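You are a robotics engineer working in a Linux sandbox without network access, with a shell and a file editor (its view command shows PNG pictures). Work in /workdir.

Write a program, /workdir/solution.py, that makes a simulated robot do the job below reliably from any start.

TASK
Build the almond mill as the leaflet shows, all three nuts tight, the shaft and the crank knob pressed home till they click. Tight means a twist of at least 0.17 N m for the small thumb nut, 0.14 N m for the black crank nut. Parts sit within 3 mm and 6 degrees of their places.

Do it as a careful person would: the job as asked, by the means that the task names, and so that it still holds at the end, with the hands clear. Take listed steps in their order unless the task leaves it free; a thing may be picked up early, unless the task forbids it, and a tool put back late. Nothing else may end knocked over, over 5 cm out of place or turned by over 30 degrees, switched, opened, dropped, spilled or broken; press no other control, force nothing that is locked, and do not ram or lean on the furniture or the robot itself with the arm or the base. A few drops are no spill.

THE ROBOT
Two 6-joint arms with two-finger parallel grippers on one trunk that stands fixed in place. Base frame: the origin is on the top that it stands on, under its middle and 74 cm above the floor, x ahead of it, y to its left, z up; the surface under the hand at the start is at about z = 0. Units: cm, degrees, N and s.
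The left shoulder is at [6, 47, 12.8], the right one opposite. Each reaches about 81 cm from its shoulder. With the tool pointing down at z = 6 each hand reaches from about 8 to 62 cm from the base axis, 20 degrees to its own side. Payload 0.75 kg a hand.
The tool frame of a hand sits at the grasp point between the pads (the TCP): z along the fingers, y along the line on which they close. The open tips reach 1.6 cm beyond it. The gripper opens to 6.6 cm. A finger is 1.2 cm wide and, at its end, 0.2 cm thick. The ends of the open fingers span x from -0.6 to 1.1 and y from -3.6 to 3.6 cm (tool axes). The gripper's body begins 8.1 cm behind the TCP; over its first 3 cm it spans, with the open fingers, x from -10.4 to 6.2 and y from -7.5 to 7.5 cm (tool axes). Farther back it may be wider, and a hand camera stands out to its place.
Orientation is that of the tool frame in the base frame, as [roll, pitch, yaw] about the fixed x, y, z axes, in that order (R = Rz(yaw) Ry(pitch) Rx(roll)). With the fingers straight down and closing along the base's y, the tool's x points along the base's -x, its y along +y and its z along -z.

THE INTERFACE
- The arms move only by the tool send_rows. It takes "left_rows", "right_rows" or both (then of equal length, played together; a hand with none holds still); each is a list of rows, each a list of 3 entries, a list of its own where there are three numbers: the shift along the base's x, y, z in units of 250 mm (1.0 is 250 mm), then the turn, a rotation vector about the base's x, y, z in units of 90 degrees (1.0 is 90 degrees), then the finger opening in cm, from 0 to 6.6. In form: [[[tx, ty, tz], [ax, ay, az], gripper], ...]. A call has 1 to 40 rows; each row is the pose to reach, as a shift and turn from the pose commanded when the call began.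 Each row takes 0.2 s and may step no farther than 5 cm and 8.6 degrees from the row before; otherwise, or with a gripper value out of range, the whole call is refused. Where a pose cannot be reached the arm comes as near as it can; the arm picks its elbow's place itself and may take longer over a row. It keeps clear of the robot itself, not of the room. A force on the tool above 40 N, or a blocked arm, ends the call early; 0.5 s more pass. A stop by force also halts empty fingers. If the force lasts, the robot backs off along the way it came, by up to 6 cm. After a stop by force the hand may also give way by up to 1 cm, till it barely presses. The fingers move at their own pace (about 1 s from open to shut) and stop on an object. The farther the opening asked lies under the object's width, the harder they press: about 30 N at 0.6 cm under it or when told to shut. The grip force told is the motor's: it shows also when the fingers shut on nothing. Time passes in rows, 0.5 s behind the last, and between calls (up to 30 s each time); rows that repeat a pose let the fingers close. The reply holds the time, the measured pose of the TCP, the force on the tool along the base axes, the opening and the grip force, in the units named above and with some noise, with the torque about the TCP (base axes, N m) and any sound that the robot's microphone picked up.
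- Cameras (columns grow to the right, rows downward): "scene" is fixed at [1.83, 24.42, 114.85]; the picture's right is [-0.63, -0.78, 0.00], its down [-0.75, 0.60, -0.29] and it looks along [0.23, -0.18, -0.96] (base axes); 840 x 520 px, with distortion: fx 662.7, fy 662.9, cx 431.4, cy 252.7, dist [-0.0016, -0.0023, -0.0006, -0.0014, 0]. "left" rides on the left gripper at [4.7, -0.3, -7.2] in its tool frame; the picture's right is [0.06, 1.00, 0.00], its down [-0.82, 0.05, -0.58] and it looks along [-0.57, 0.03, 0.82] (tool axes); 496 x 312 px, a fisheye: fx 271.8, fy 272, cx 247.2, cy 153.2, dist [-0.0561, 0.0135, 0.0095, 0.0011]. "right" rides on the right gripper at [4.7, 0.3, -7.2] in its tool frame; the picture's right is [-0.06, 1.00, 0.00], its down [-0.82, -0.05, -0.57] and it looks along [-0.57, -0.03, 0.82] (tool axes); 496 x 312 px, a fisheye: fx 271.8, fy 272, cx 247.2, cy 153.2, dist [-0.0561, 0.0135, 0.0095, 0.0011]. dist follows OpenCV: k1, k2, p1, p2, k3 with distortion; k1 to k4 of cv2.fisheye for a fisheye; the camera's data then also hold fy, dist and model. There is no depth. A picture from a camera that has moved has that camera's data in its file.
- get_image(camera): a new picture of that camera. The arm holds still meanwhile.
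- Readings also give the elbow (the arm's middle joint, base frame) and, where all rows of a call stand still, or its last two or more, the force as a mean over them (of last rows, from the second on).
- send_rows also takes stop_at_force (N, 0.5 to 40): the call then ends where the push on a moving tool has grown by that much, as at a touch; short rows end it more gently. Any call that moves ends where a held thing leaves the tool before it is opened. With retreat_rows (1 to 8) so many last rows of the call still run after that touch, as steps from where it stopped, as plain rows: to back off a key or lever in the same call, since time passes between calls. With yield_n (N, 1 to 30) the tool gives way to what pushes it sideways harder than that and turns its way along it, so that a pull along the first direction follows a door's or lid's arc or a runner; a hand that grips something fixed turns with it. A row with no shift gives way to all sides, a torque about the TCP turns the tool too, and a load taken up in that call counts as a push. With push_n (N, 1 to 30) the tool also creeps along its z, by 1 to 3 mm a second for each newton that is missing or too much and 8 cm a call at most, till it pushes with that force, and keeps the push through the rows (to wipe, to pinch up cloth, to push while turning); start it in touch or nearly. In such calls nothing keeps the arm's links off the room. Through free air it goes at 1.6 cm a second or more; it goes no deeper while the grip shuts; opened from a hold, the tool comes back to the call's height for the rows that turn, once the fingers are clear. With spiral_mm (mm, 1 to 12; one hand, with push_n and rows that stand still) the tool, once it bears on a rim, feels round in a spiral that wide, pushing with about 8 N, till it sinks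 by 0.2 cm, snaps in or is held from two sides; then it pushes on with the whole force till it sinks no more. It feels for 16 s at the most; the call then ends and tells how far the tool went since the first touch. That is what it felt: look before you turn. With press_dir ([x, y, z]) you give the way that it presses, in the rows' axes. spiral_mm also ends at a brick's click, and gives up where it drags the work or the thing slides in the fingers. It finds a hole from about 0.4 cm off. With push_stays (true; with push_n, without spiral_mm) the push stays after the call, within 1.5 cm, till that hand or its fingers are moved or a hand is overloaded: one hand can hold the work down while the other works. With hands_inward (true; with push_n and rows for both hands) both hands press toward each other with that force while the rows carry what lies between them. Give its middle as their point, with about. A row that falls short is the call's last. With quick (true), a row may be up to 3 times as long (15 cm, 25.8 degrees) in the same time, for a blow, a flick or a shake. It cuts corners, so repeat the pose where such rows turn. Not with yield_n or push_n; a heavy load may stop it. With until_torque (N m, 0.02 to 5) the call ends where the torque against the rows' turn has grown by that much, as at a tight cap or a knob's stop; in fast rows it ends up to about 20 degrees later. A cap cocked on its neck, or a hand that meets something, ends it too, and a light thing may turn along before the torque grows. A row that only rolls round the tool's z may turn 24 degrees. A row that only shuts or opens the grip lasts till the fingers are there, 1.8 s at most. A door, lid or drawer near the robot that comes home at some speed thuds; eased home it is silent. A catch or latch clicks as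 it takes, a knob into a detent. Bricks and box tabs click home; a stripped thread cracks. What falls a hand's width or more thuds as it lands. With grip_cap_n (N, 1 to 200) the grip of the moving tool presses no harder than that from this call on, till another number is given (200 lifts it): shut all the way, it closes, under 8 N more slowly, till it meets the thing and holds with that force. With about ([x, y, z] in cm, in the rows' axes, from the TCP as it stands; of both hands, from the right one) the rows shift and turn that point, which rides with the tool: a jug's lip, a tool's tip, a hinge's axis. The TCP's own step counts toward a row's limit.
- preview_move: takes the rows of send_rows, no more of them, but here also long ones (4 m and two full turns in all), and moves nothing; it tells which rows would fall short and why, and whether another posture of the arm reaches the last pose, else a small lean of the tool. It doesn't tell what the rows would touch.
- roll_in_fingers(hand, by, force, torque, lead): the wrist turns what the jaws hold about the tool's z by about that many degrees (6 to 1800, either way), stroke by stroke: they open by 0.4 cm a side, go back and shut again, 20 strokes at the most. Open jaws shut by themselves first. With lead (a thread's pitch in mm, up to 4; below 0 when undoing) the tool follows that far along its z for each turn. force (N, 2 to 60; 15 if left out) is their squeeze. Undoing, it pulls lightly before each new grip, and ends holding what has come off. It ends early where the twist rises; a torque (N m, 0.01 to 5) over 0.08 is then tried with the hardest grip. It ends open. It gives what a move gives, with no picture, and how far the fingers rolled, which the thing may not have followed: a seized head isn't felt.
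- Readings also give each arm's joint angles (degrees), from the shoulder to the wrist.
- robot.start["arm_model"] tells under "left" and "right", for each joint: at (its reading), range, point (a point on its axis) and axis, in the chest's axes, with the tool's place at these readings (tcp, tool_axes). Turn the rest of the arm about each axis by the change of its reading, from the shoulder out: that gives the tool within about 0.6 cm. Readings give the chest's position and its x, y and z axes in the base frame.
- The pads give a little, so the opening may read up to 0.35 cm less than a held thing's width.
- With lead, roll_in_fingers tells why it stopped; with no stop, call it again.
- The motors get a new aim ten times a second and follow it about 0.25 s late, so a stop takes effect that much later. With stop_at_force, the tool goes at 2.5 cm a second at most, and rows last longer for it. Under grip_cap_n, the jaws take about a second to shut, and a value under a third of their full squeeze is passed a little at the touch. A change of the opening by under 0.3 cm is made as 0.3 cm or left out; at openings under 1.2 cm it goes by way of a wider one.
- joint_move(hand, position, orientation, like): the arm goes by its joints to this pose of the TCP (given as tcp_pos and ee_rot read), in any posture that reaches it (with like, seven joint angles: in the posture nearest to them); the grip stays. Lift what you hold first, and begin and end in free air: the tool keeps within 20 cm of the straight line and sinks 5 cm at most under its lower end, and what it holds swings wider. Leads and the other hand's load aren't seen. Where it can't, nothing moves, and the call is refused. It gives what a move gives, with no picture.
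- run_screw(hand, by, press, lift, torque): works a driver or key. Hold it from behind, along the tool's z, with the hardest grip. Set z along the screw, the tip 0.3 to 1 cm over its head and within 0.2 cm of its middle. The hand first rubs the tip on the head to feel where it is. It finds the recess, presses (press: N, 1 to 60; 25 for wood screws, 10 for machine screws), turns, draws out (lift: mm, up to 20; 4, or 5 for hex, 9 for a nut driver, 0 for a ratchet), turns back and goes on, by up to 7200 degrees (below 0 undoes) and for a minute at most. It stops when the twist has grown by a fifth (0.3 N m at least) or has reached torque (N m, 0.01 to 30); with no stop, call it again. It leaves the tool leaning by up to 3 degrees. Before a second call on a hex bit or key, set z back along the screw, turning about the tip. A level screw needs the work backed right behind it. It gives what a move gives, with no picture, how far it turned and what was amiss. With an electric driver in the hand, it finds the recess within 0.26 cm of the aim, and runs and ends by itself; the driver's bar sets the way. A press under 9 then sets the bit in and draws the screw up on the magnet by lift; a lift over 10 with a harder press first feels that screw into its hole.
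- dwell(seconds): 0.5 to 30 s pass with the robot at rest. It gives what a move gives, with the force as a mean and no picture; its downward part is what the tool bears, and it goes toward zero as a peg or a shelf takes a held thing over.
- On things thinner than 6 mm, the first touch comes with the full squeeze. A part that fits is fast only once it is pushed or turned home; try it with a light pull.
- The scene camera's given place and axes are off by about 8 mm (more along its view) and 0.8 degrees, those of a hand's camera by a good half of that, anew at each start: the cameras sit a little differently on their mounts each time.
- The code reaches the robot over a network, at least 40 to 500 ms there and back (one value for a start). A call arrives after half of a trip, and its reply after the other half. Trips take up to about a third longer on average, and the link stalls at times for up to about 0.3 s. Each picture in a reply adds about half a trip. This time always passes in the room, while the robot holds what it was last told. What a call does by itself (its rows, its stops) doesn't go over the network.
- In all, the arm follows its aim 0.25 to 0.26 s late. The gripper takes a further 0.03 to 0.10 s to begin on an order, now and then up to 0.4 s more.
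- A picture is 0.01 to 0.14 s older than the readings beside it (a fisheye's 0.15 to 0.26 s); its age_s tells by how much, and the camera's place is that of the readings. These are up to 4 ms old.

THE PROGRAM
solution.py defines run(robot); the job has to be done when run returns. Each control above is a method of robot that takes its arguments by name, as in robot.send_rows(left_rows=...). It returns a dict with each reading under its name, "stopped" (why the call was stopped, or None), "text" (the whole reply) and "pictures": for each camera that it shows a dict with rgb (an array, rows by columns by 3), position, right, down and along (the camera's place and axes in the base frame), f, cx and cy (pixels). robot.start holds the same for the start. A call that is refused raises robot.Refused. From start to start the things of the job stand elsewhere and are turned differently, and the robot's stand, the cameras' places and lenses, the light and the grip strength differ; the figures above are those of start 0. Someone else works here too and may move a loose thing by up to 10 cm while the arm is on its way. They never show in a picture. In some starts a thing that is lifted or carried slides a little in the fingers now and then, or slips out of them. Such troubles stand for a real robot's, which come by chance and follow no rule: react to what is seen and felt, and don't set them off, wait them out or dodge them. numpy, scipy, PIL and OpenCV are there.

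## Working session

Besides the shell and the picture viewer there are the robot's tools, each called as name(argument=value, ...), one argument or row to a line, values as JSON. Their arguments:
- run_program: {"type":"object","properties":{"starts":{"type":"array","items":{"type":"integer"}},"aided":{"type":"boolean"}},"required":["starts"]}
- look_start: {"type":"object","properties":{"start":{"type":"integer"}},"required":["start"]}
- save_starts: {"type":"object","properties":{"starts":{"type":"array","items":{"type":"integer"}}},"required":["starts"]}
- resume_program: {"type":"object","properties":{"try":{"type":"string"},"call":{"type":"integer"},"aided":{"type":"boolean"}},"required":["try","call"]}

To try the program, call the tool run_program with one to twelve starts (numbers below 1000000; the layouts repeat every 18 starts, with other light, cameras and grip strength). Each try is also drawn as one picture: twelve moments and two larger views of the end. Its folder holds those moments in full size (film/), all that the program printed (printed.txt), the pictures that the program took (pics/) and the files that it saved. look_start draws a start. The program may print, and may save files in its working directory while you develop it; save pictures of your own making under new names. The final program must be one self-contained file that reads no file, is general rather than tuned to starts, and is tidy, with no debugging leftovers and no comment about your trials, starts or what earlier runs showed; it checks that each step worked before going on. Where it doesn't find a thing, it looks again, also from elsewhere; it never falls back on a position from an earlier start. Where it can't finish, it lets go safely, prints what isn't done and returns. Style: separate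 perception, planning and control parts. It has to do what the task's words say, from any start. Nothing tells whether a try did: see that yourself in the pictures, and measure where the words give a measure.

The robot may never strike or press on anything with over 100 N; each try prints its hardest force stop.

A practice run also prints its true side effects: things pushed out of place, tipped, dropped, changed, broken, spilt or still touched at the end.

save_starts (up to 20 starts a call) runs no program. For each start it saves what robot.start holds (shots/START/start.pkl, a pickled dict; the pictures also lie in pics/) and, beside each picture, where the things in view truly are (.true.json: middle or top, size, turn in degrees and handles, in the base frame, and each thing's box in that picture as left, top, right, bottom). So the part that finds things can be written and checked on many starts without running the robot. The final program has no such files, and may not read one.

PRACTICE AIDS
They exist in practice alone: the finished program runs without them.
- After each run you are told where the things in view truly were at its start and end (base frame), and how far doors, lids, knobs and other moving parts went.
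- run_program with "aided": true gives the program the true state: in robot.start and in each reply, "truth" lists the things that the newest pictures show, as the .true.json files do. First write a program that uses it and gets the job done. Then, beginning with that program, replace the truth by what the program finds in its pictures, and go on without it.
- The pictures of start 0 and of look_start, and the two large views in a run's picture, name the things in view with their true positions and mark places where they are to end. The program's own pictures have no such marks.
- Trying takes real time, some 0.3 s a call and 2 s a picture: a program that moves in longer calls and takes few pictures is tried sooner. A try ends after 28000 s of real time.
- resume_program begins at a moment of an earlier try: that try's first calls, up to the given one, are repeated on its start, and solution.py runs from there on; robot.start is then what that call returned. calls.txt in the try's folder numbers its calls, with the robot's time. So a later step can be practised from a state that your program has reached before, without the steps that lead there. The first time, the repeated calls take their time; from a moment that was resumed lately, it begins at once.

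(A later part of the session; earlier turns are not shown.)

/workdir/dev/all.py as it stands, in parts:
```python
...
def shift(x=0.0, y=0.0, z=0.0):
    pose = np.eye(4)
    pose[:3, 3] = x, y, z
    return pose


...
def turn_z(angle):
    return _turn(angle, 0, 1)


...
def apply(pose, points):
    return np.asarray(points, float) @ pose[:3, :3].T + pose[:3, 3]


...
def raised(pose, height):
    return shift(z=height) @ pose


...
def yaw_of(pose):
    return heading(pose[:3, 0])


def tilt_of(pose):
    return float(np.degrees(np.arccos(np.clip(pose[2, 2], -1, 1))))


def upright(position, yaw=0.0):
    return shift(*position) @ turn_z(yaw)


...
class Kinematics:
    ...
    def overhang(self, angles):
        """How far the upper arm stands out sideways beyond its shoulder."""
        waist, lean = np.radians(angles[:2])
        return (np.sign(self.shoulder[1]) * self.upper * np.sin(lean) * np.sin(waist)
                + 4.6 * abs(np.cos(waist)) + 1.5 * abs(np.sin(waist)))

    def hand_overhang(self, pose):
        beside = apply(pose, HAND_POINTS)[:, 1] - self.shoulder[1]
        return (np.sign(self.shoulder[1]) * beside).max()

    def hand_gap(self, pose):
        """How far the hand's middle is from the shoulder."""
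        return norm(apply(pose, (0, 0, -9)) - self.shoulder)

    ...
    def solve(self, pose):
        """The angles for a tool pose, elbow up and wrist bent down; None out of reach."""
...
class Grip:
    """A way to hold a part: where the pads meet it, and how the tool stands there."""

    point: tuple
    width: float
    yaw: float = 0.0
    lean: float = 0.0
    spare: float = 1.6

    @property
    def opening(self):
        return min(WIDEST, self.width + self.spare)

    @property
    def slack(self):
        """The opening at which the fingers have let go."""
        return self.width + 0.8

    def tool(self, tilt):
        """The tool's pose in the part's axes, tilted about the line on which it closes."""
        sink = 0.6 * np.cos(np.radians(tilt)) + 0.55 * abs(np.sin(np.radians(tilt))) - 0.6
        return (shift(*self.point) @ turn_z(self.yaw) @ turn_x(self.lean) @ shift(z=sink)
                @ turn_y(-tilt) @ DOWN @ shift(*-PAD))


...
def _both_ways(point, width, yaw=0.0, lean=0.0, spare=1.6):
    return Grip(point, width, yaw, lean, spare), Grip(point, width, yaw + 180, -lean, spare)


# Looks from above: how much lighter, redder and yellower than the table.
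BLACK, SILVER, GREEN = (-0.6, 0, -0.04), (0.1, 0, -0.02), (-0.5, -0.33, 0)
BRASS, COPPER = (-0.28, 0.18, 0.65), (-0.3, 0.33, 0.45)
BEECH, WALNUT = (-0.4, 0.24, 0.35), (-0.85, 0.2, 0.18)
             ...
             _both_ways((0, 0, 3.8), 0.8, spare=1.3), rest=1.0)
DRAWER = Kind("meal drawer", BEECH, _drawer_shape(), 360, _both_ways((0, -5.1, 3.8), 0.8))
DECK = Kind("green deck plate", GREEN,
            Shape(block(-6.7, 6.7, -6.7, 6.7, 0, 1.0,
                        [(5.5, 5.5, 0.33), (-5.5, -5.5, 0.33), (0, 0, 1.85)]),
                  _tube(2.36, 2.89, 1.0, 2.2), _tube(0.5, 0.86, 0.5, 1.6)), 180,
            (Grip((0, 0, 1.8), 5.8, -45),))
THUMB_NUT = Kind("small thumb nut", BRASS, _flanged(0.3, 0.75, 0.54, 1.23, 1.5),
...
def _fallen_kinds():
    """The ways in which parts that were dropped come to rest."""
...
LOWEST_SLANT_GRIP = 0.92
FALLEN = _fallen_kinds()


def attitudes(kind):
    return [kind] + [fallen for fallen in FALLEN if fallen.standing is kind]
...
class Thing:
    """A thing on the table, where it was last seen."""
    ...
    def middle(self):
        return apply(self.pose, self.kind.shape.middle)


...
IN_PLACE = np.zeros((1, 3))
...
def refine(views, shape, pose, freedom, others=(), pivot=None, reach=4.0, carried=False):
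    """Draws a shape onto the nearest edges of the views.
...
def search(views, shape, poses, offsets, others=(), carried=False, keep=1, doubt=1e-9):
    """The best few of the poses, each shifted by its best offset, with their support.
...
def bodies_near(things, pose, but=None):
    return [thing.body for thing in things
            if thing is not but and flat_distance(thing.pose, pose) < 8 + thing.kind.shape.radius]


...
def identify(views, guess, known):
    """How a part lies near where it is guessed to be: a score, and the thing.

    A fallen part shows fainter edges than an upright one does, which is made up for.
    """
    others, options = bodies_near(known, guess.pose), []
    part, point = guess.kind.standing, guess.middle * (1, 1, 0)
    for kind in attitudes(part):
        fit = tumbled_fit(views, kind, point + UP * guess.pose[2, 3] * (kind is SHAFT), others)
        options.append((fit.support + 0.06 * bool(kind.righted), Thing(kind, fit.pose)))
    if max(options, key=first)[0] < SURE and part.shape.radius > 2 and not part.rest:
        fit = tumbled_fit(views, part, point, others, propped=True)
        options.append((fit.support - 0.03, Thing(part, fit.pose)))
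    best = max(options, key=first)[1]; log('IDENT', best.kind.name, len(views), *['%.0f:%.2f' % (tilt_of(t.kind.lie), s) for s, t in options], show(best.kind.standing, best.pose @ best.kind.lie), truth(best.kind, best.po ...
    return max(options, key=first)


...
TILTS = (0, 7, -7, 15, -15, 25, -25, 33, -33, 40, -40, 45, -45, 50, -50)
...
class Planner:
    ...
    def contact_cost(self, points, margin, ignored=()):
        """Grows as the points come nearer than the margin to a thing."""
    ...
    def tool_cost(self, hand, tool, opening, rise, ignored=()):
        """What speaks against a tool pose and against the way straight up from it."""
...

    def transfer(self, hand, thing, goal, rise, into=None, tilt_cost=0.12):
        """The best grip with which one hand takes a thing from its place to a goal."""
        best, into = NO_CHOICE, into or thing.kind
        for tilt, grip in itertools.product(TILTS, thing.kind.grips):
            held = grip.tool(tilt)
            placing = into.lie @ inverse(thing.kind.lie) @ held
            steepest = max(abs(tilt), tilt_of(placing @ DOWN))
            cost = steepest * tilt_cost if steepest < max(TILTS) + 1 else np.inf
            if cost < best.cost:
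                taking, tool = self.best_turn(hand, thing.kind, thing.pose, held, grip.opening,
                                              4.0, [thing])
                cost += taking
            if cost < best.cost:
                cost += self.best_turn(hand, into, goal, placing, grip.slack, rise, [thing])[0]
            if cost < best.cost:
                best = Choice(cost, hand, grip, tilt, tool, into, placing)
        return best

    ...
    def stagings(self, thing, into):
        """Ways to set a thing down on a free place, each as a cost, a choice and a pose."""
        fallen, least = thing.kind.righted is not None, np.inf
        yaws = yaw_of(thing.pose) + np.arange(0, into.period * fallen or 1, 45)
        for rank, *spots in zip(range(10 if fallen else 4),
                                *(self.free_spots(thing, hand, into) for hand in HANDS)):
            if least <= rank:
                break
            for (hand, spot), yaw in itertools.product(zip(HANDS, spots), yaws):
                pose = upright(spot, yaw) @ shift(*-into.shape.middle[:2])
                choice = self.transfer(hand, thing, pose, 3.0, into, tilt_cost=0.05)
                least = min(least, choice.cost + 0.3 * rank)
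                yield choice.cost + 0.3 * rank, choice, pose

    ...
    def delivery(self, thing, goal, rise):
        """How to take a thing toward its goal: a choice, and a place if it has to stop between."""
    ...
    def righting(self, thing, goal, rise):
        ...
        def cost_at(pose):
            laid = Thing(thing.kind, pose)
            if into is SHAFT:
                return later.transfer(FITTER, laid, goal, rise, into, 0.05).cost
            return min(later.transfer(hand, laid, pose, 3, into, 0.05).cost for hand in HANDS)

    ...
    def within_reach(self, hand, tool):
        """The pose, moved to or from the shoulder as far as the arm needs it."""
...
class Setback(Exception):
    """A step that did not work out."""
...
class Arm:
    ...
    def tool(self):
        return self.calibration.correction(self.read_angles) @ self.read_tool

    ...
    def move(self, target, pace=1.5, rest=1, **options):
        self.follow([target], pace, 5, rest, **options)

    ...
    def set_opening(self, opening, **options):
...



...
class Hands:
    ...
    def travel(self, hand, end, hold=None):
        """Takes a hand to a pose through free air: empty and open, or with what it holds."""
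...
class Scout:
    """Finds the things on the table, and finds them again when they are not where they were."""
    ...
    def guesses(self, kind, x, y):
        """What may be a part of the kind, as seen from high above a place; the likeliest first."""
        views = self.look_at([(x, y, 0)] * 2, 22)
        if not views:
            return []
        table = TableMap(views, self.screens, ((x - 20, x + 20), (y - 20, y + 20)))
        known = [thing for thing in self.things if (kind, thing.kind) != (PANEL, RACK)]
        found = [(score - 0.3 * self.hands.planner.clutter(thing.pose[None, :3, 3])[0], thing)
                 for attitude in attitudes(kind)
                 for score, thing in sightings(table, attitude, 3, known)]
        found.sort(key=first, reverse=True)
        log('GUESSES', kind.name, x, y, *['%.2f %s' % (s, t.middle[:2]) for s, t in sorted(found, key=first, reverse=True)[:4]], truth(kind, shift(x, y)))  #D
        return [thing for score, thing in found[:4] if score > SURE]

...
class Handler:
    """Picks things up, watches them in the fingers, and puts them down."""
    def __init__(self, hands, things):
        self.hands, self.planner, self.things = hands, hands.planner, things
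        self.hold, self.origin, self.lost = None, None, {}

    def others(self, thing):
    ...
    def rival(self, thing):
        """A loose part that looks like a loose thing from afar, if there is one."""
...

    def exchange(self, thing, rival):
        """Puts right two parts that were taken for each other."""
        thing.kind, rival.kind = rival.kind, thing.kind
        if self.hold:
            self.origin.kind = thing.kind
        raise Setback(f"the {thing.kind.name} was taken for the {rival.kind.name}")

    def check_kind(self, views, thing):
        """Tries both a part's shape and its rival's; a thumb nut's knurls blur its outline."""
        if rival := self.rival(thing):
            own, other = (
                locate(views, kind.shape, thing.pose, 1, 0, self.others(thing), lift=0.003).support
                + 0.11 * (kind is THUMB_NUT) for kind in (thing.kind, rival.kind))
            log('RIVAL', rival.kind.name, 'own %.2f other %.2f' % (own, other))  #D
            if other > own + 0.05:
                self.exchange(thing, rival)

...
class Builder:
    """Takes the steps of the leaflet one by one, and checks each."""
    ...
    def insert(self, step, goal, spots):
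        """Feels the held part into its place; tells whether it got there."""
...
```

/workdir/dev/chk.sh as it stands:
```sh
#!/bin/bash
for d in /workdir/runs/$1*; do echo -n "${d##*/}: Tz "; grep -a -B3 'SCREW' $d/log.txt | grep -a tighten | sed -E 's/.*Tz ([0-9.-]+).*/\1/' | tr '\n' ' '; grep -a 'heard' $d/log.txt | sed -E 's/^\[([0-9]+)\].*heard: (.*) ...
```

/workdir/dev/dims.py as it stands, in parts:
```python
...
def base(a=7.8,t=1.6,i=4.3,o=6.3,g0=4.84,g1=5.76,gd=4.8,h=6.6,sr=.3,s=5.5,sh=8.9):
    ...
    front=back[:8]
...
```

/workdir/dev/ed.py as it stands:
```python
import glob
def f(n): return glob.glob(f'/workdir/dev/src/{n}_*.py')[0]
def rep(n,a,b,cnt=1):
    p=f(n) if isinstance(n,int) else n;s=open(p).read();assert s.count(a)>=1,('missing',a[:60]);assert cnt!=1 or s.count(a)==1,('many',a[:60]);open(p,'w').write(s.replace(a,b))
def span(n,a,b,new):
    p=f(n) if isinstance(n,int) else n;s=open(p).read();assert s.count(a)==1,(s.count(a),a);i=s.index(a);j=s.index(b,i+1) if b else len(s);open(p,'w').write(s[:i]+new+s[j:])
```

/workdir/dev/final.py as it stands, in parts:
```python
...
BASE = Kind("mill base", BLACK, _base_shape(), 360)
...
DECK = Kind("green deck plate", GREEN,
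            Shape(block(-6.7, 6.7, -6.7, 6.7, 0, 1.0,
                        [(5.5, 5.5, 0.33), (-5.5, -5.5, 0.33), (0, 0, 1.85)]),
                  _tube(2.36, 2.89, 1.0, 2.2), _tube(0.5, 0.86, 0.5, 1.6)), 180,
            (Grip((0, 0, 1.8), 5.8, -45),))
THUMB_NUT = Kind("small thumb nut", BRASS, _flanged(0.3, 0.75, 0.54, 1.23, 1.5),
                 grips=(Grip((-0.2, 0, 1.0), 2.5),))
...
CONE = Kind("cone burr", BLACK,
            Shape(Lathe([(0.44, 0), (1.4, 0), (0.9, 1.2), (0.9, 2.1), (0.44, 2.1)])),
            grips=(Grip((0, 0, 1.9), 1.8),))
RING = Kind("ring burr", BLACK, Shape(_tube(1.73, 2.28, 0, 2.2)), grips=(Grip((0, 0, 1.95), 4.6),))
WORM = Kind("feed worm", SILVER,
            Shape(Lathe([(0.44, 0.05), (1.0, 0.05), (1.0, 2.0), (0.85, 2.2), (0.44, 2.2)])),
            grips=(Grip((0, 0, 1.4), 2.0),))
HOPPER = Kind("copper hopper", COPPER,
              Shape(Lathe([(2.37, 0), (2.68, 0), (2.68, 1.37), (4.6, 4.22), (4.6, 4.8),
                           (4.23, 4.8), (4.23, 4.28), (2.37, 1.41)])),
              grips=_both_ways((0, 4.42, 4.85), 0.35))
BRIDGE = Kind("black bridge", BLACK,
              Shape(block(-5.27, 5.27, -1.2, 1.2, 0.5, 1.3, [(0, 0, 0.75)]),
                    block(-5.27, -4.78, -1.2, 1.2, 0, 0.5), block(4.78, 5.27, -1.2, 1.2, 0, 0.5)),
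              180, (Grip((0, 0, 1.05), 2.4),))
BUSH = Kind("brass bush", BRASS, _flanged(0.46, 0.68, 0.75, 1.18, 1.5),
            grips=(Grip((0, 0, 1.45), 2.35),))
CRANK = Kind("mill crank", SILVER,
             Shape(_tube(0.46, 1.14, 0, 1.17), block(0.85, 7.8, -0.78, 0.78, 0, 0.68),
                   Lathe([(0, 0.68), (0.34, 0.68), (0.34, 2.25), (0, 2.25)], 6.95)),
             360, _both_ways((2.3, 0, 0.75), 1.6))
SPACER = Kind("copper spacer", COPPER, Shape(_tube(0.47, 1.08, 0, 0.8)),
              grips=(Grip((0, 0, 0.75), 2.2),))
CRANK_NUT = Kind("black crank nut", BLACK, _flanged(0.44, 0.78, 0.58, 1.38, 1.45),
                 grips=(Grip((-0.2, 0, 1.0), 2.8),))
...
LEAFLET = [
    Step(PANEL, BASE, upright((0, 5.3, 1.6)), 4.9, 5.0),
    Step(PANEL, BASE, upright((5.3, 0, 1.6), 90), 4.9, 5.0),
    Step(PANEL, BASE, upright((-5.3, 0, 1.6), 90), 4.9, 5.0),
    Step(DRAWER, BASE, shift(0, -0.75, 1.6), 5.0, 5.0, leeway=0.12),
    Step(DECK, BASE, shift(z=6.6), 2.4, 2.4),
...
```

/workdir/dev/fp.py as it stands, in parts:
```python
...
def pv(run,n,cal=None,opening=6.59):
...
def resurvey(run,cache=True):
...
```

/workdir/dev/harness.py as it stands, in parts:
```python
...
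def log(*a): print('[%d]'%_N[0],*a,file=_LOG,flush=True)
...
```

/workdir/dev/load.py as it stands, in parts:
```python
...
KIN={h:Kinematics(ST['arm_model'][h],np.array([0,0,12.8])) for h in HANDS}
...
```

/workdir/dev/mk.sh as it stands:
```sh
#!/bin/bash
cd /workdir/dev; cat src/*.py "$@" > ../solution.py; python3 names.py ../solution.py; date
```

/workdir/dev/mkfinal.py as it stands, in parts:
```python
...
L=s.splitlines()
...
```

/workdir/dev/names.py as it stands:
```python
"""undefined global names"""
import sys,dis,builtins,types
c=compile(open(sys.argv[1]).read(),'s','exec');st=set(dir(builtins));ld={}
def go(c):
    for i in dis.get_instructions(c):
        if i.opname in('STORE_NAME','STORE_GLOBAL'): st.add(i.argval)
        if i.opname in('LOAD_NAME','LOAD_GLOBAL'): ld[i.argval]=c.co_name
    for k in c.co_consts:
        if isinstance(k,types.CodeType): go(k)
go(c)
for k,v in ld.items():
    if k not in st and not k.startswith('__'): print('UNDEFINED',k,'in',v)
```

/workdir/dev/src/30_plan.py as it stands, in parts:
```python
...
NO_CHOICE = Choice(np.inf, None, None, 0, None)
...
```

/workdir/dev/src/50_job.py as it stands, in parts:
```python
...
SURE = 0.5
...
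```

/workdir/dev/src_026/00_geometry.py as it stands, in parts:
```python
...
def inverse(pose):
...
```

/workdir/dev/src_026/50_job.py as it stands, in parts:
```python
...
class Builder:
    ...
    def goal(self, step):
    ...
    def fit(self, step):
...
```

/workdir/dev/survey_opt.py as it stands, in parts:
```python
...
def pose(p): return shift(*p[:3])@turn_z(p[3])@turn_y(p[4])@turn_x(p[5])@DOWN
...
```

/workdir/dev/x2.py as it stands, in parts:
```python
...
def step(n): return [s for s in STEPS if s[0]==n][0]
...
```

View /workdir/v/a.png

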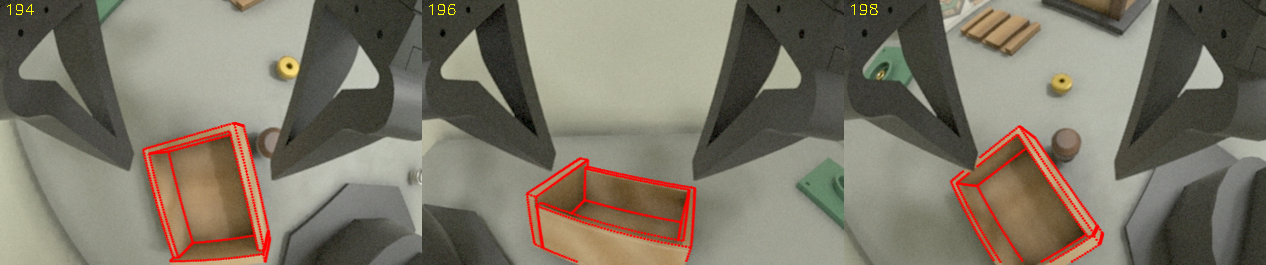

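```bash
cd /workdir/dev; cat > /tmp/d.py <<'E'
import sys;sys.path.insert(0,'/workdir/dev')
from fp import *
import load
load.log=print;load.show=lambda k,p:(apply(p,k.shape.middle),yaw_of(p),tilt_of(p))
run='043_start107'
cal,things,P,V=resurvey(run)
W=[pv(run,n,cal) for n in (194,196,198)]
d=[t for t in things if t.kind is DRAWER][0];things.remove(d)
s,t=identify(W,Thing(DRAWER,shift(24.5,55.2)),things);print(s,t.pose)
o=bodies_near(things,t.pose);f=refine(W,*t.body,(1,1,1,5,5,5),o);print(f.support,search(W,t.kind.shape,[t.pose],IN_PLACE,o,doubt=40)[0][0],apply(t.pose,t.kind.shape.hull)[:,2].min())
pickle.dump(t.pose,open('/tmp/dp.pkl','wb'))
things.append(t);K=KIN['left']
for g in DRAWER.grips:
  for tilt in sorted(TILTS):
    T=t.pose@g.tool(tilt);a=K.solve(T);print(g.yaw,tilt,T[:3,3],a,'gap %.1f oh %.1f %.1f'%(K.hand_gap(T),K.overhang(a),K.hand_overhang(T)),P.tool_cost('left',T,g.opening,4,[t]))
E
python3 /tmp/d.py
```

```text
IDENT meal drawer 3 0:0.29 0:0.49 (array([24.7 , 55.01,  3.38]), -112.70823546175453, 16.749073119117263) None
0.4897503726745931 [[-0.37  0.92  0.11 24.44]
 [-0.88 -0.39  0.27 54.38]
 [ 0.29 -0.    0.96  1.13]
 [ 0.    0.    0.    1.  ]]
0.6114419301177134 0.5406301066878183 -0.05289273582811216
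0.0 -50 [19.91 56.75  5.7 ] [ -2.08 -40.59 165.21  41.57  50.68  84.91] gap 13.1 oh 5.4 11.5 inf
0.0 -45 [19.93 56.82  5.77] [  6.05 -40.51 162.99  33.76  48.34  97.99] gap 13.7 oh 2.6 12.3 inf
0.0 -40 [19.96 56.88  5.82] [ 13.4  -39.29 160.65  25.69  47.44 110.45] gap 14.3 oh 0.3 13.1 inf
0.0 -33 [20.   56.98  5.87] [ 22.11 -36.2  157.24  15.42  48.42 125.63] gap 15.2 oh -2.0 14.1 inf
0.0 -25 [20.05 57.09  5.9 ] [ 29.88 -31.4  153.25   6.41  51.78 138.91] gap 16.3 oh -3.2 15.3 inf
0.0 -15 [20.11 57.24  5.9 ] [ 36.93 -24.37 148.23  -1.    57.67 150.2 ] gap 17.8 oh -3.0 16.7 inf
0.0 -7 [20.16 57.35  5.85] [ 41.02 -18.33 144.26  -4.78  62.93 156.25] gap 19.0 oh -1.9 17.9 inf
0.0 0 [20.2  57.45  5.79] [ 43.79 -12.9  140.85  -7.09  67.65 160.1 ] gap 20.0 oh -0.4 18.8 inf
0.0 7 [20.25 57.58  5.83] [ 46.01  -7.55 137.35  -8.76  72.7  163.  ] gap 21.0 oh 1.4 20.9 inf
0.0 15 [20.31 57.72  5.85] [ 47.99  -1.44 133.51 -10.18  78.41 165.48] gap 22.1 oh 3.6 23.3 inf
0.0 25 [20.38 57.88  5.82] [ 49.85   6.12 129.01 -11.51  85.38 167.73] gap 23.4 oh 6.6 26.0 inf
0.0 33 [20.43 58.    5.77] [ 50.95  12.07 125.69 -12.36  90.8  169.07] gap 24.4 oh 9.0 27.8 inf
0.0 40 [20.47 58.09  5.69] [ 51.7   17.19 123.01 -13.02  95.42 170.02] gap 25.1 oh 11.1 29.1 inf
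0.0 45 [20.49 58.14  5.63] [ 52.12  20.78 121.24 -13.45  98.64 170.6 ] gap 25.6 oh 12.6 29.9 inf
0.0 50 [20.51 58.19  5.55] [ 52.46  24.32 119.58 -13.87 101.79 171.11] gap 26.1 oh 14.0 30.6 inf
180.0 -50 [20.57 58.34  5.18] [ 52.53  25.09 119.24 -13.79 101.39  -8.75] gap 26.3 oh 14.3 31.2 inf
180.0 -45 [20.56 58.32  5.28] [ 52.2   21.56 120.86 -13.37  98.26  -9.26] gap 25.9 oh 12.9 30.7 inf
180.0 -40 [20.55 58.29  5.36] [ 51.8   17.98 122.61 -12.93  95.05  -9.83] gap 25.4 oh 11.4 30.1 inf
180.0 -33 [20.53 58.24  5.46] [ 51.08  12.88 125.26 -12.27  90.46 -10.76] gap 24.6 oh 9.4 28.9 inf
180.0 -25 [20.5  58.16  5.56] [ 50.02   6.94 128.55 -11.41  85.05 -12.08] gap 23.7 oh 6.9 27.3 inf
180.0 -15 [20.44 58.03  5.64] [ 48.22  -0.6  133.01 -10.08  78.11 -14.29] gap 22.4 oh 3.9 26.5 inf
180.0 -7 [20.39 57.92  5.67] [ 46.31  -6.71 136.83  -8.66  72.42 -16.71] gap 21.3 oh 1.7 25.6 inf
180.0 0 [20.35 57.8   5.68] [ 44.17 -12.06 140.31  -7.    67.39 -19.54] gap 20.3 oh -0.1 24.5 inf
180.0 7 [20.31 57.71  5.79] [ 41.5  -17.49 143.71  -4.71  62.68 -23.29] gap 19.3 oh -1.7 23.3 inf
180.0 15 [20.26 57.6   5.89] [ 37.56 -23.56 147.67  -0.99  57.44 -29.18] gap 18.1 oh -2.9 21.6 inf
180.0 25 [20.2  57.46  5.96] [ 30.78 -30.68 152.69   6.3   51.53 -40.14] gap 16.7 oh -3.3 19.7 inf
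180.0 33 [20.15 57.33  5.99] [ 23.31 -35.61 156.69  15.17  48.11 -53.06] gap 15.5 oh -2.2 18.1 inf
180.0 40 [20.1  57.22  5.98] [ 14.89 -38.9  160.12  25.34  47.01 -67.91] gap 14.6 oh -0.1 16.6 inf
180.0 45 [20.07 57.14  5.95] [  7.73 -40.33 162.48  33.44  47.82 -80.18] gap 13.9 oh 2.1 15.4 inf
180.0 50 [20.04 57.06  5.92] [ -0.26 -40.68 164.74  41.36  50.1  -93.14] gap 13.3 oh 4.7 14.3 inf
```

```bash
cd /workdir/dev; cat > /tmp/e.py <<'E'
import sys;sys.path.insert(0,'/workdir/dev')
from ed import *
rep(24,'(fit.support - 0.03, Thing(part','(fit.support, Thing(part')
rep(17,'''    """A way to hold a part: where the pads meet it, and how the tool stands there."""
''','''    """A way to hold a part: where the pads meet it, and how the tool stands there.

    rough: it serves only to move the part about the table.
    """
''')
rep(17,'''    spare: float = 1.6

''','''    spare: float = 1.6
    rough: bool = False

''')
rep(17,'''

# Looks from above''','''

def _rough(width, *places):
    """Rough grips, both ways round, at places that are given as x, y, z and yaw."""
    return tuple(Grip((x, y, z), width, yaw + turn, rough=True)
                 for x, y, z, yaw in places for turn in (0, 180))


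# Looks from above''')
rep(17,'''360, _both_ways((0, -5.1, 3.8), 0.8))''','''360,
              _both_ways((0, -5.1, 3.8), 0.8)
              + _rough(0.5, (-3.85, -0.6, 3.1, 90), (3.85, -0.6, 3.1, 90), (0, 5.25, 3.1, 0)))''')
rep(17,'''(Grip((0, 0, 1.8), 5.8, -45),))''','''(Grip((0, 0, 1.8), 5.8, -45), *_rough(5.8, *((0, 0, 1.8, yaw) for yaw in (0, 45, 90)))))''')
rep(30,'''into=None, tilt_cost=0.12):
        """The best grip with which one hand takes a thing from its place to a goal."""
        best, into = NO_CHOICE, into or thing.kind
        for tilt, grip in itertools.product(TILTS, thing.kind.grips):''','''into=None, rough=False):
        """The best grip with which one hand takes a thing to a goal, exactly or roughly."""
        best, into, tilt_cost = NO_CHOICE, into or thing.kind, 0.05 if rough else 0.12
        grips = [grip for grip in thing.kind.grips if rough or not grip.rough]
        for tilt, grip in itertools.product(TILTS, grips):''')
rep(30,'cost = steepest * tilt_cost if','cost = steepest * tilt_cost + 2 * grip.rough if')
rep(30,'into, tilt_cost=0.05)','into, rough=True)')
rep(30,'into, 0.05)','into, rough=True)',3)
rep(50,'''        return [thing for score, thing in found[:4] if score > SURE]''','''        least = SURE - 0.1 * (kind.shape.radius > 3)
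        return [thing for score, thing in found[:4] if score > least]''')
E
python3 /tmp/e.py
cat > /tmp/d.py <<'E'
import sys;sys.path.insert(0,'/workdir/dev')
from fp import *
run='043_start107'
cal,things,P,V=resurvey(run)
t=[t for t in things if t.kind is DRAWER][0];t.pose=pickle.load(open('/tmp/dp.pkl','rb'));base=[x for x in things if x.kind is BASE][0]
t0=time.time();c,spot=P.delivery(t,base.pose@LEAFLET[3].seat,7.5);print(c.cost,c.tilt,c.grip,spot,time.time()-t0)
E
python3 /tmp/d.py; grep -h "GUESSES \(side panel\|mill shaft\|black bridge\|mill crank\|copper hopper\|mill [0-9]\)" ../runs/04*/log.txt ../runs/03[7-9]*/log.txt | cut -c1-190 | tail -30
```

```text
3.760050874058726 -25 Grip(point=(0, 5.25, 3.1), width=0.5, yaw=0, lean=0.0, spare=1.6, rough=True) [[-0.39  0.92  0.   18.  ]
 [-0.92 -0.39  0.   20.  ]
 [ 0.    0.    1.    0.  ]
 [ 0.    0.    0.    1.  ]] 0.1311178207397461
[772] GUESSES mill shaft 43.322224577471694 -5.571022402988783 0.51 [ 37.49 -20.86] 0.46 [ 27.03 -15.78] 0.43 [ 27.41 -11.34] 0.41 [ 34.69 -17.93] None
[782] GUESSES mill shaft 52 0 0.46 [37.52 13.79] 0.42 [35.63 -9.48] 0.38 [35.77 -3.86] 0.38 [ 45.51 -13.26] None
[786] GUESSES mill shaft 32 0 0.71 [39.89 14.69] 0.67 [29.96 -9.94] 0.52 [20.03 -4.85] 0.44 [20.91 -6.04] None
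[810] GUESSES mill shaft 52 -22 0.56 [ 64.49 -13.17] 0.47 [ 66.12 -13.16] 0.39 [ 40.07 -15.09] 0.38 [ 41.41 -27.13] None
[828] GUESSES mill shaft 43.322224577471694 -5.571022402988783 0.50 [ 37.79 -20.95] 0.42 [39.36 -8.37] 0.40 [ 31.02 -11.5 ] 0.40 [ 34.8  -18.24] None
[838] GUESSES mill shaft 52 0 0.49 [40.26 -2.62] 0.47 [37.54 13.73] 0.42 [35.55 -9.39] 0.37 [ 45.59 -13.37] None
[842] GUESSES mill shaft 32 0 0.90 [39.93 13.63] 0.57 [ 29.83 -10.12] 0.56 [19.87 -4.65] 0.49 [13.85 -1.95] None
[866] GUESSES mill shaft 52 -22 0.51 [ 63.49 -13.94] 0.49 [ 65.3  -13.05] 0.37 [ 40.84 -15.13] 0.36 [ 45.78 -18.2 ] None
[885] GUESSES mill shaft 43.322224577471694 -5.571022402988783 0.52 [ 37.41 -21.12] 0.45 [ 35.43 -20.55] 0.41 [ 26.44 -14.39] 0.37 [ 28.41 -10.77] None
[895] GUESSES mill shaft 52 0 0.47 [37.66 13.42] 0.41 [35.77 -9.61] 0.40 [37.86  6.45] 0.37 [ 45.55 -13.25] None
[899] GUESSES mill shaft 32 0 0.93 [39.97 13.68] 0.58 [29.95 -9.97] 0.57 [20.   -4.59] 0.47 [14.3  -1.65] None
[923] GUESSES mill shaft 52 -22 0.49 [ 65.61 -13.07] 0.47 [ 64.48 -13.99] 0.39 [ 40.84 -15.14] 0.37 [ 45.73 -18.29] None
[927] GUESSES mill shaft 32 -22 0.49 [ 32.66 -23.28] 0.48 [ 31.05 -20.01] 0.44 [ 31.86 -12.21] 0.41 [ 24.23 -17.7 ] None
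[932] GUESSES mill shaft 52 22 0.59 [40.59 25.29] 0.54 [39.97 29.44] 0.53 [37.08 13.28] 0.43 [33.77 21.42] ([32.9, -23.6, 0.4], -128.0, 90)
[954] GUESSES mill shaft 12 0 0.64 [21.67 14.57] 0.47 [20.98 -3.93] 0.43 [5.15 0.58] 0.40 [20.23 -5.09] ([32.9, -23.6, 0.4], -128.0, 90)
[964] GUESSES mill shaft 32 22 0.50 [30.54 16.34] 0.42 [13.55 10.55] 0.41 [44.54  2.67] 0.37 [26.86 15.37] None
[979] GUESSES mill shaft 43.322224577471694 -5.571022402988783 0.47 [ 37.83 -20.99] 0.42 [ 28.65 -10.95] 0.38 [ 26.36 -14.11] 0.36 [ 34.94 -17.94] None
[983] GUESSES mill shaft 52 0 0.49 [40.27 -2.58] 0.42 [37.56 13.71] 0.41 [35.7  -9.49] 0.36 [ 45.65 -13.82] None
[987] GUESSES mill shaft 32 0 0.81 [39.9  13.68] 0.59 [ 29.87 -10.19] 0.57 [20.11 -4.84] 0.48 [38.85 -8.98] None
[1011] GUESSES mill shaft 52 -22 0.49 [ 63.8  -13.92] 0.45 [ 66.36 -13.04] 0.36 [ 45.77 -18.29] 0.36 [ 40.79 -15.05] None
[1015] GUESSES mill shaft 32 -22 0.44 [ 30.78 -20.39] 0.43 [ 44.52 -12.45] 0.41 [ 32.13 -11.53] 0.41 [ 30.87 -27.78] None
[1020] GUESSES mill shaft 52 22 0.60 [40.1  25.22] 0.56 [37.27 11.7 ] 0.45 [31.54 21.41] 0.44 [33.74 21.08] ([32.9, -23.6, 0.4], -128.0, 90)
[1036] GUESSES mill shaft 12 0 0.64 [21.66 14.55] 0.63 [ 6.51 -1.25] 0.50 [21.24 -4.18] 0.42 [19.71 -5.33] ([32.9, -23.6, 0.4], -128.0, 90)
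[1054] GUESSES mill shaft 32 22 0.64 [39.36 18.65] 0.44 [30.64 16.34] 0.44 [44.37  2.74] 0.42 [25.94 14.96] None
[1065] GUESSES mill shaft 12 -22 0.53 [ 23.67 -30.77] 0.53 [ 24.04 -35.27] 0.49 [ 19.29 -16.24] 0.47 [ 24.99 -21.45] None
[1082] GUESSES mill shaft 12 22 0.54 [23.04 13.85] 0.51 [24.29 14.37] 0.50 [20.17  7.18] 0.34 [19.12 22.72] ([32.9, -23.6, 0.4], -128.0, 90)
[1097] GUESSES mill shaft 43.322224577471694 -5.571022402988783 0.53 [ 37.47 -21.1 ] 0.46 [ 35.   -20.72] 0.41 [ 28.59 -10.92] 0.41 [ 26.7  -14.44] ([32.9, -23.6, 0.4], -128.0, 90)
[1107] GUESSES mill shaft 52 0 0.54 [37.46  7.17] 0.49 [40.25 -2.57] 0.45 [37.45 14.77] 0.43 [35.58 -9.41] ([32.9, -23.6, 0.4], -128.0, 90)
[186] GUESSES side panel 39.61177375686716 21.612601522711444 0.68 [32.93 18.19] 0.58 [40.82 20.58] 0.57 [40.82 23.06] 0.46 [35.66 21.28] ([33.0, 18.7, 2.0], -86.0, 94)
[141] GUESSES side panel 44.78259519947486 25.033436639536752 0.75 [49.67 26.35] 0.68 [44.83 27.37] 0.61 [47.97 26.28] 0.60 [49.65 28.34] ([47.7, 26.6, 3.9], -92.0, 0)
```

```bash
cd /workdir/dev; cat > /tmp/e.py <<'E'
import sys;sys.path.insert(0,'/workdir/dev')
from ed import *
rep(50,'(kind.shape.radius > 3)\n        return [thing','(kind in BROAD)\n        return [thing')
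rep(24,'part.shape.radius > 2 and not part.rest','part in BROAD')
rep(17,'''FALLEN = _fallen_kinds()
''','''FALLEN = _fallen_kinds()
# The parts that are broad enough to come to rest aslant on a smaller one.
BROAD = (DRAWER, DECK, RING, HOPPER, BRIDGE, CRANK)
''')
E
python3 /tmp/e.py
cat > x17.py <<'E'

_DROP=[]
_pick=Handler.pick
def _p(self,t,c,rise=3.5):
    _pick(self,t,c,rise)
    if not _DROP or t.fitted: return
    _DROP.pop();hold=self.hold;arm=hold.arm;P=self.planner
    O=[]
    for o in self.things:
        if o is not t and not o.fitted and o.kind in (THUMB_NUT,BUSH,SPACER,CRANK_NUT):
            for a in range(0,360,45):
                pose=upright(o.middle*(1,1,0),yaw_of(t.pose))@shift(*apply(turn_z(a),np.array([.3,0,0]))*(t.kind.shape.high-t.kind.shape.low))@shift(*-t.kind.shape.middle[:2],o.kind.shape.height+.4)
                T=pose@inverse(hold.pose);O.append((P.tool_cost(arm.hand,T,4,3,[t])+5*P.contact_cost(apply(pose,t.kind.shape.hull),1.5,[t,o]),T,o))
    k,T,o=min(O,key=first);log('DROP',t.kind.name,'on',o.kind.name,k)
    if k>20: return
    self.hands.travel(arm.hand,raised(T,3),hold);arm.move(T);arm.set_opening(c.grip.width+2.5);arm.move(P.within_reach(arm.hand,raised(T,6)));arm.set_opening(0)
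    raise Setback('dropped')
Handler.pick=_p
_take=Builder.take
def _t(self,step):
    _DROP[:]=[0]*(step.kind in ((DRAWER,HOPPER,CRANK) if _START==107 else (DECK,RING,BRIDGE)))
    _take(self,step)
Builder.take=_t
_sv=Scout.survey
def _s2(self):
    _sv(self)
    a,b=(THUMB_NUT,BUSH) if _START==103 else (CONE,CRANK_NUT)
    x,y=([t for t in self.things if t.kind is k][0] for k in (a,b));x.kind,y.kind=b,a
    if _START==103: self.things.remove([t for t in self.things if t.kind is WORM][0])
Scout.survey=_s2
if _START==103: Handler.check_kind=lambda *a:None
E
./mk.sh harness.py x17.py
```

```text
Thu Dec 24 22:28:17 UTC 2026
```

run_program(
  starts=[103,107],
  aided=true,
)

```text
start 103: the program ran to its end; ended at 3116 s after 1559 calls; force stops 0; side effects: none; picture: runs/047_start103/film.png
truly, at the start (base frame, cm): mill base middle [37.8, 9.0, 4.5], turned -3.0 degrees; side panel middle [40.6, 26.5, 2.9], turned -90.0 degrees; side panel middle [44.6, 26.5, 2.9], turned -90.0 degrees; side panel middle [48.6, 26.5, 2.9], turned -90.0 degrees; meal drawer middle [9.2, 19.2, 2.4], turned 48.0 degrees; green deck plate middle [39.5, 47.7, 1.1], turned -7.0 degrees; cone burr middle [41.2, -17.3, 1.1], turned 21.0 degrees; ring burr middle [21.6, 16.6, 1.1], turned 78.0 degrees; feed worm middle [23.5, -2.9, 1.1], turned 119.0 degrees; copper hopper middle [34.4, -5.8, 2.4], turned -87.0 degrees; black bridge middle [50.3, -24.3, 0.7], turned -143.0 degrees; brass bush middle [26.3, 5.7, 0.8], turned -170.0 degrees; mill crank middle [11.3, -13.8, 1.1], turned 16.0 degrees; copper spacer middle [18.2, 7.9, 0.4], turned -102.0 degrees; small thumb nut middle [62.1, 35.1, 0.8], turned -102.0 degrees; small thumb nut middle [26.9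, 30.4, 0.8], turned 125.0 degrees
truly, at the end (base frame, cm): mill base middle [36.3, 12.3, 4.5], turned -7.0 degrees; side panel middle [31.1, 12.9, 4.1], turned -97.0 degrees; meal drawer middle [36.2, 10.7, 4.0], turned -7.0 degrees; green deck plate middle [36.3, 12.3, 7.7], turned -7.0 degrees; cone burr middle [36.3, 12.3, 9.3], turned 75.0 degrees; ring burr middle [36.3, 12.3, 8.7], turned 83.0 degrees; feed worm middle [36.4, 12.3, 11.4], turned 149.0 degrees; copper hopper middle [36.3, 12.3, 11.2], turned -78.0 degrees; black bridge middle [36.4, 12.3, 13.8], turned -7.0 degrees; brass bush middle [36.3, 12.3, 14.5], turned -137.0 degrees; mill crank middle [39.7, 11.9, 16.2], turned -7.0 degrees; copper spacer middle [36.4, 12.3, 16.8], turned -110.0 degrees; small thumb nut middle [30.2, 7.5, 8.3], turned 67.0 degrees; small thumb nut middle [42.4, 17.2, 8.3], turned 118.0 degrees; mill shaft middle [36.3, 12.3, 12.7], turned -179.0 degrees; black crank nut middle [36.4, 12.3, 18.0], turned -172.0 degrees
Setback: dropped.
Setback: the brass bush was taken for the small thumb nut.
Setback: dropped.
Setback: dropped.
The mill is built: three nuts felt tight, shaft and knob heard to click.

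start 107: the program ran to its end; ended at 2252 s after 1417 calls; force stops 0; side effects: none; picture: runs/047_start107/film.png
truly, at the start (base frame, cm): mill base middle [35.5, 19.3, 4.5], turned -2.0 degrees; side panel middle [40.6, 36.5, 2.9], turned -90.0 degrees; side panel middle [44.6, 36.5, 2.9], turned -90.0 degrees; side panel middle [48.6, 36.5, 2.9], turned -90.0 degrees; meal drawer middle [35.9, 56.0, 2.4], turned -103.0 degrees; green deck plate middle [56.8, 53.9, 1.1], turned -73.0 degrees; cone burr middle [37.7, -9.2, 1.1], turned -81.0 degrees; ring burr middle [29.5, -6.1, 1.1], turned 37.0 degrees; feed worm middle [8.3, 32.8, 1.1], turned -6.0 degrees; copper hopper middle [48.7, -9.7, 2.4], turned -114.0 degrees; black bridge middle [37.8, 3.3, 0.7], turned 1.0 degrees; brass bush middle [15.6, 10.8, 0.8], turned -145.0 degrees; mill crank middle [19.1, -8.9, 1.1], turned -51.0 degrees; copper spacer middle [24.5, 3.4, 0.4], turned -56.0 degrees; small thumb nut middle [24.8, 52.7, 0.8], turned -19.0 degrees; small thumb nut middle [30.2, 40.9, 0.8], turned 44.0 degrees
truly, at the end (base frame, cm): mill base middle [35.5, 19.3, 4.5], turned -2.0 degrees; side panel middle [30.2, 19.5, 4.1], turned -92.0 degrees; meal drawer middle [35.5, 17.7, 4.0], turned -1.0 degrees; green deck plate middle [35.6, 19.3, 7.7], turned -2.0 degrees; cone burr middle [35.6, 19.3, 9.3], turned -24.0 degrees; ring burr middle [35.5, 19.4, 8.7], turned 88.0 degrees; feed worm middle [35.7, 19.3, 11.4], turned -25.0 degrees; copper hopper middle [35.4, 19.4, 11.2], turned -80.0 degrees; black bridge middle [35.6, 19.3, 13.8], turned -2.0 degrees; brass bush middle [35.6, 19.3, 14.5], turned -116.0 degrees; mill crank middle [39.0, 19.2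, 16.2], turned -2.0 degrees; copper spacer middle [35.6, 19.3, 16.8], turned -69.0 degrees; small thumb nut middle [29.8, 14.0, 8.3], turned -23.0 degrees; small thumb nut middle [41.2, 24.6, 8.3], turned 4.0 degrees; mill shaft middle [35.6, 19.3, 12.7], turned -179.0 degrees; black crank nut middle [35.6, 19.3, 18.0], turned 18.0 degrees
Setback: dropped.
Setback: the black crank nut was taken for the cone burr.
Setback: the ring burr is not where it should be.
Setback: dropped.
Setback: dropped.
The mill is built: three nuts felt tight, shaft and knob heard to click.
```

```bash
cd /workdir/dev; for s in 103 107; do echo $s; grep -E "DROP|IDENT|GUESSES|RIVAL|SETBACK|===== .*spot \[|===== crank knob|MISSING|CHECKPOINT 17" ../runs/047_start$s/log.txt | cut -c1-170; done; ./chk.sh 047
```

```text
103
[40] MISSING [] 18
[66] GUESSES feed worm 12 42 0.64 [-8.34 57.14] 0.61 [-5.34 25.  ] 0.53 [-5.69 30.61] 0.43 [-5.23 30.8 ] ([23.5, -2.9, 1.1], 119.0, 0)
[72] IDENT feed worm 3 0:0.08 90:0.16 [-6.74 25.86  1.  ] yaw -100.8 tilt 90.0 ([23.5, -2.9, 1.1], 119.0, 0)
[78] IDENT feed worm 3 0:0.07 90:0.23 [-6.7  29.12  1.  ] yaw -64.4 tilt 90.0 ([23.5, -2.9, 1.1], 119.0, 0)
[82] GUESSES feed worm 32 42 0.53 [49.75 31.36] 0.51 [42.89 31.92] 0.49 [46.73 31.95] 0.49 [39.17 29.67] ([23.5, -2.9, 1.1], 119.0, 0)
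[88] IDENT feed worm 3 0:0.21 90:0.25 [50.01 31.31  0.97] yaw 31.4 tilt 90.1 ([23.5, -2.9, 1.1], 119.0, 0)
[94] IDENT feed worm 3 0:0.19 90:0.26 [42.13 31.02  0.99] yaw 134.7 tilt 90.1 ([23.5, -2.9, 1.1], 119.0, 0)
[98] GUESSES feed worm 52 42 0.49 [43.11 31.4 ] 0.47 [46.42 31.66] 0.46 [49.7 31.1] 0.45 [41.38 30.52] ([23.5, -2.9, 1.1], 119.0, 0)
[102] GUESSES feed worm 12 22 0.55 [26.36 29.54] 0.47 [27.72 37.87] 0.44 [28.4  39.89] 0.42 [13.54 15.61] ([23.5, -2.9, 1.1], 119.0, 0)
[108] IDENT feed worm 3 0:0.08 90:0.11 [26.37 28.44  0.98] yaw -173.4 tilt 90.0 ([23.5, -2.9, 1.1], 119.0, 0)
[112] GUESSES feed worm 32 22 0.53 [45.32 15.55] 0.40 [12.51 34.76] 0.40 [28.29 17.38] 0.35 [37.53  3.3 ] ([23.5, -2.9, 1.1], 119.0, 0)
[118] IDENT feed worm 3 0:0.12 90:0.14 [45.54 14.95  1.  ] yaw 159.3 tilt 90.0 ([23.5, -2.9, 1.1], 119.0, 0)
[122] GUESSES feed worm 52 22 0.56 [42.41 21.64] 0.36 [44.23  4.38] 0.33 [38.08 20.47] 0.32 [38.29 21.78] ([23.5, -2.9, 1.1], 119.0, 0)
[129] IDENT feed worm 3 0:0.16 90:0.25 [43.34 21.65  0.97] yaw -67.2 tilt 90.0 ([23.5, -2.9, 1.1], 119.0, 0)
[134] GUESSES feed worm 12 0 0.76 [23.46 -3.1 ] 0.59 [23.58 -2.87] 0.54 [13.44 16.  ] 0.48 [17.83  6.61] ([23.5, -2.9, 1.1], 119.0, 0)
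[140] IDENT feed worm 3 0:0.54 90:0.38 [23.54 -3.09  1.13] yaw 0.0 tilt 0.3 ([23.5, -2.9, 1.1], 119.0, 0)
[312] DROP green deck plate on small thumb nut 0.04070994279949906
[317] SETBACK dropped
[326] IDENT green deck plate 3 0:0.04 0:0.00 [42.06 50.59  1.09] yaw 118.5 tilt 0.0 ([23.8, 33.7, 2.2], -6.0, 10)
[330] GUESSES green deck plate 24.880757759742426 33.158374501182 0.51 [24.17 33.57] ([23.8, 33.7, 2.2], -6.0, 10)
[336] IDENT green deck plate 3 0:0.37 0:0.71 [23.99 33.49  2.21] yaw 174.2 tilt 9.8 ([23.8, 33.7, 2.2], -6.0, 10)
[572] SETBACK the brass bush was taken for the small thumb nut
[590] IDENT brass bush 3 0:0.63 90:0.43 180:0.43 54:0.48 [26.35  5.5   0.81] yaw 0.0 tilt 0.1 ([26.3, 5.7, 0.8], -173.0, 0)
[590] ===== small thumb nut att 0>0 left cost 1.7 tilt -25 spot [44. 38.]
[814] ===== cone burr att 0>0 right cost 0.0 tilt 0 spot [16. -4.]
[900] DROP ring burr on copper spacer 0.027829747138406555
[905] SETBACK dropped
[914] IDENT ring burr 3 0:0.05 90:0.12 0:0.00 [20.28 14.78  2.29] yaw 145.9 tilt 90.1 ([19.1, 8.6, 1.5], 75.0, 12)
[918] GUESSES ring burr 19.480792396256177 8.183716542421067 0.73 [19.22  8.53] 0.50 [19.71  9.22] 0.40 [27.36  7.98] 0.33 [32.13 -1.56] ([19.1, 8.6, 1.5], 75.0, 12)
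[924] IDENT ring burr 3 0:0.42 90:0.29 0:0.65 [19.14  8.43  1.57] yaw -0.9 tilt 10.9 ([19.1, 8.6, 1.5], 75.0, 12)
[998] ===== copper hopper att 0>0 right cost 0.0 tilt 0 spot [20. -4.]
[1057] ===== black bridge att 0>0 right cost 0.1 tilt 0 spot [20. -4.]
[1071] DROP black bridge on copper spacer 0.31915927887306555
[1076] SETBACK dropped
[1085] IDENT black bridge 3 0:0.07 90:0.16 180:0.13 0:0.00 [ 48.82 -25.     5.24] yaw 43.4 tilt 90.1 ([15.7, 5.9, 0.9], -144.0, 2)
[1090] GUESSES black bridge 15.888064249825977 6.088495618233134 0.91 [15.63  5.77] 0.59 [15.7   5.77] 0.59 [5.24 0.31] 0.47 [16.26  6.21] ([15.7, 5.9, 0.9], -144.0, 2)
[1096] IDENT black bridge 3 0:0.64 90:0.30 180:0.43 [15.75  5.77  0.9 ] yaw 35.7 tilt 1.8 ([15.7, 5.9, 0.9], -144.0, 2)
[1134] ===== brass bush att 0>0 left cost 1.5 tilt -15 spot [22.  0.]
[1195] ===== mill crank att 0>0 right cost 0.3 tilt 0 spot [12.8 -6.9]
[1483] CHECKPOINT 17 cpu 159 23:11:37
[1483] ===== crank knob att 0>0 left cost 5.3 tilt -40 spot [14. 16.]
[1506] ===== crank knob att 0>0 left cost 2.1 tilt 15 spot False
107
[40] MISSING [] 18
[179] DROP meal drawer on small thumb nut 0.24120984490450448
[184] SETBACK dropped
[193] IDENT meal drawer 3 0:0.06 0:0.02 [40.58 58.23  2.35] yaw 112.8 tilt 0.0 ([28.6, 37.7, 3.3], -104.0, 15)
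[197] GUESSES meal drawer 24.57168726890565 38.694640509743564 0.46 [29.56 37.69] 0.39 [28.2  37.46] 0.37 [29.01 35.56] ([28.6, 37.7, 3.3], -104.0, 15)
[203] IDENT meal drawer 3 0:0.35 0:0.69 [28.59 37.47  3.1 ] yaw -103.9 tilt 14.8 ([28.6, 37.7, 3.3], -104.0, 15)
[289] RIVAL brass bush own 0.61 other 0.50
[459] RIVAL brass bush own 0.57 other 0.55
[652] RIVAL black crank nut own 0.29 other 0.73
[652] SETBACK the black crank nut was taken for the cone burr
[655] ===== cone burr att 0>0 right cost 0.0 tilt 0 spot [16.  2.]
[664] RIVAL black crank nut own 0.62 other 0.29
[692] RIVAL black crank nut own 0.57 other 0.29
[723] ===== ring burr att 0>0 right cost 0.0 tilt 0 spot [16.  2.]
[754] SETBACK the ring burr is not where it should be
[763] IDENT ring burr 3 0:0.07 90:0.18 0:0.01 [17.53  0.39  2.27] yaw 26.5 tilt 89.8 ([22.1, -0.6, 1.1], 52.0, 0)
[767] GUESSES ring burr 16.0 1.9999999999999998 0.89 [21.92 -0.9 ] 0.53 [32.51  2.54] 0.49 [21.44  0.41] 0.43 [26.95 19.96] ([22.1, -0.6, 1.1], 52.0, 0)
[774] IDENT ring burr 3 0:0.55 90:0.30 [21.91 -0.84  1.02] yaw -0.0 tilt 0.5 ([22.1, -0.6, 1.1], 52.0, 0)
[807] ===== feed worm att 0>0 left cost 1.4 tilt -25 spot [20. 18.]
[892] ===== copper hopper att 0>0 right cost 0.3 tilt 0 spot [16.  2.]
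[909] DROP copper hopper on copper spacer 0.29605152828387477
[914] SETBACK dropped
[923] IDENT copper hopper 3 0:0.06 66:0.16 180:0.11 0:0.01 [48.75 -7.31  3.49] yaw -4.5 tilt 66.1 ([22.2, 1.2, 2.8], -114.0, 9)
[927] GUESSES copper hopper 19.46650606815164 -2.141923641651165 0.65 [21.89  0.82] 0.42 [22.32  1.68] 0.35 [23.46  0.8 ] 0.32 [22.51  3.19] ([22.2, 1.2, 2.8], -114.0, 9)
[934] IDENT copper hopper 3 0:0.50 66:0.36 180:0.32 [21.95  0.82  2.44] yaw -0.0 tilt 1.9 ([22.2, 1.2, 2.8], -114.0, 9)
[1060] ===== mill crank att 0>0 right cost 0.3 tilt 0 spot [13.93 -3.39]
[1074] DROP mill crank on copper spacer 0.6482064838051833
[1079] SETBACK dropped
[1088] IDENT mill crank 3 0:0.07 90:0.14 90:0.13 0:0.02 [20.25 -6.97  1.13] yaw 5.5 tilt 89.9 ([22.0, 4.1, 1.1], -67.0, 0)
[1093] GUESSES mill crank 21.921140266164496 5.243528423589408 0.90 [21.88  3.84] 0.60 [22.34  9.71] 0.54 [22.08  4.37] 0.51 [22.17  4.03] ([22.0, 4.1, 1.1], -67.0, 0)
[1099] IDENT mill crank 3 0:0.54 90:0.26 90:0.27 [21.92  3.87  1.11] yaw -67.2 tilt 0.4 ([22.0, 4.1, 1.1], -67.0, 0)
[1357] CHECKPOINT 17 cpu 159 23:03:01
[1357] ===== crank knob att 0>0 left cost 0.3 tilt 0 spot False
047_start103: Tz 0.37 0.37 0.44 810:snap 1550:snap  slips 0 [1558] END
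047_start107: Tz 0.39 0.38 0.39 636:snap 1396:snap  slips 0 [1416] END
```

```bash
cd /workdir/dev; cat > /tmp/e.py <<'E'
import sys;sys.path.insert(0,'/workdir/dev')
from ed import *
rep(50,'SURE - 0.1 * (kind in BROAD)','SURE - 0.15 * (kind in BROAD)')
rep(24,'[0] < SURE and part in BROAD','[0] < SURE + 0.1 and part in BROAD')
rep(50,'''        self.hold, self.origin, self.lost = None, None, {}
''','''        self.hold, self.origin, self.lost, self.renamed = None, None, {}, set()
''')
rep(50,'''        if self.hold:
            self.origin.kind''','''        self.renamed.add(thing)
        if self.hold:
            self.origin.kind''')
rep(50,'        if rival := self.rival(thing):\n','        if thing not in self.renamed and (rival := self.rival(thing)):\n')
E
python3 /tmp/e.py; cp -r src src_048; python3 mkfinal.py; ./mk.sh harness.py
```

```text
137902 2939 long>110: [] n>100: 0
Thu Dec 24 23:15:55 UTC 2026
```

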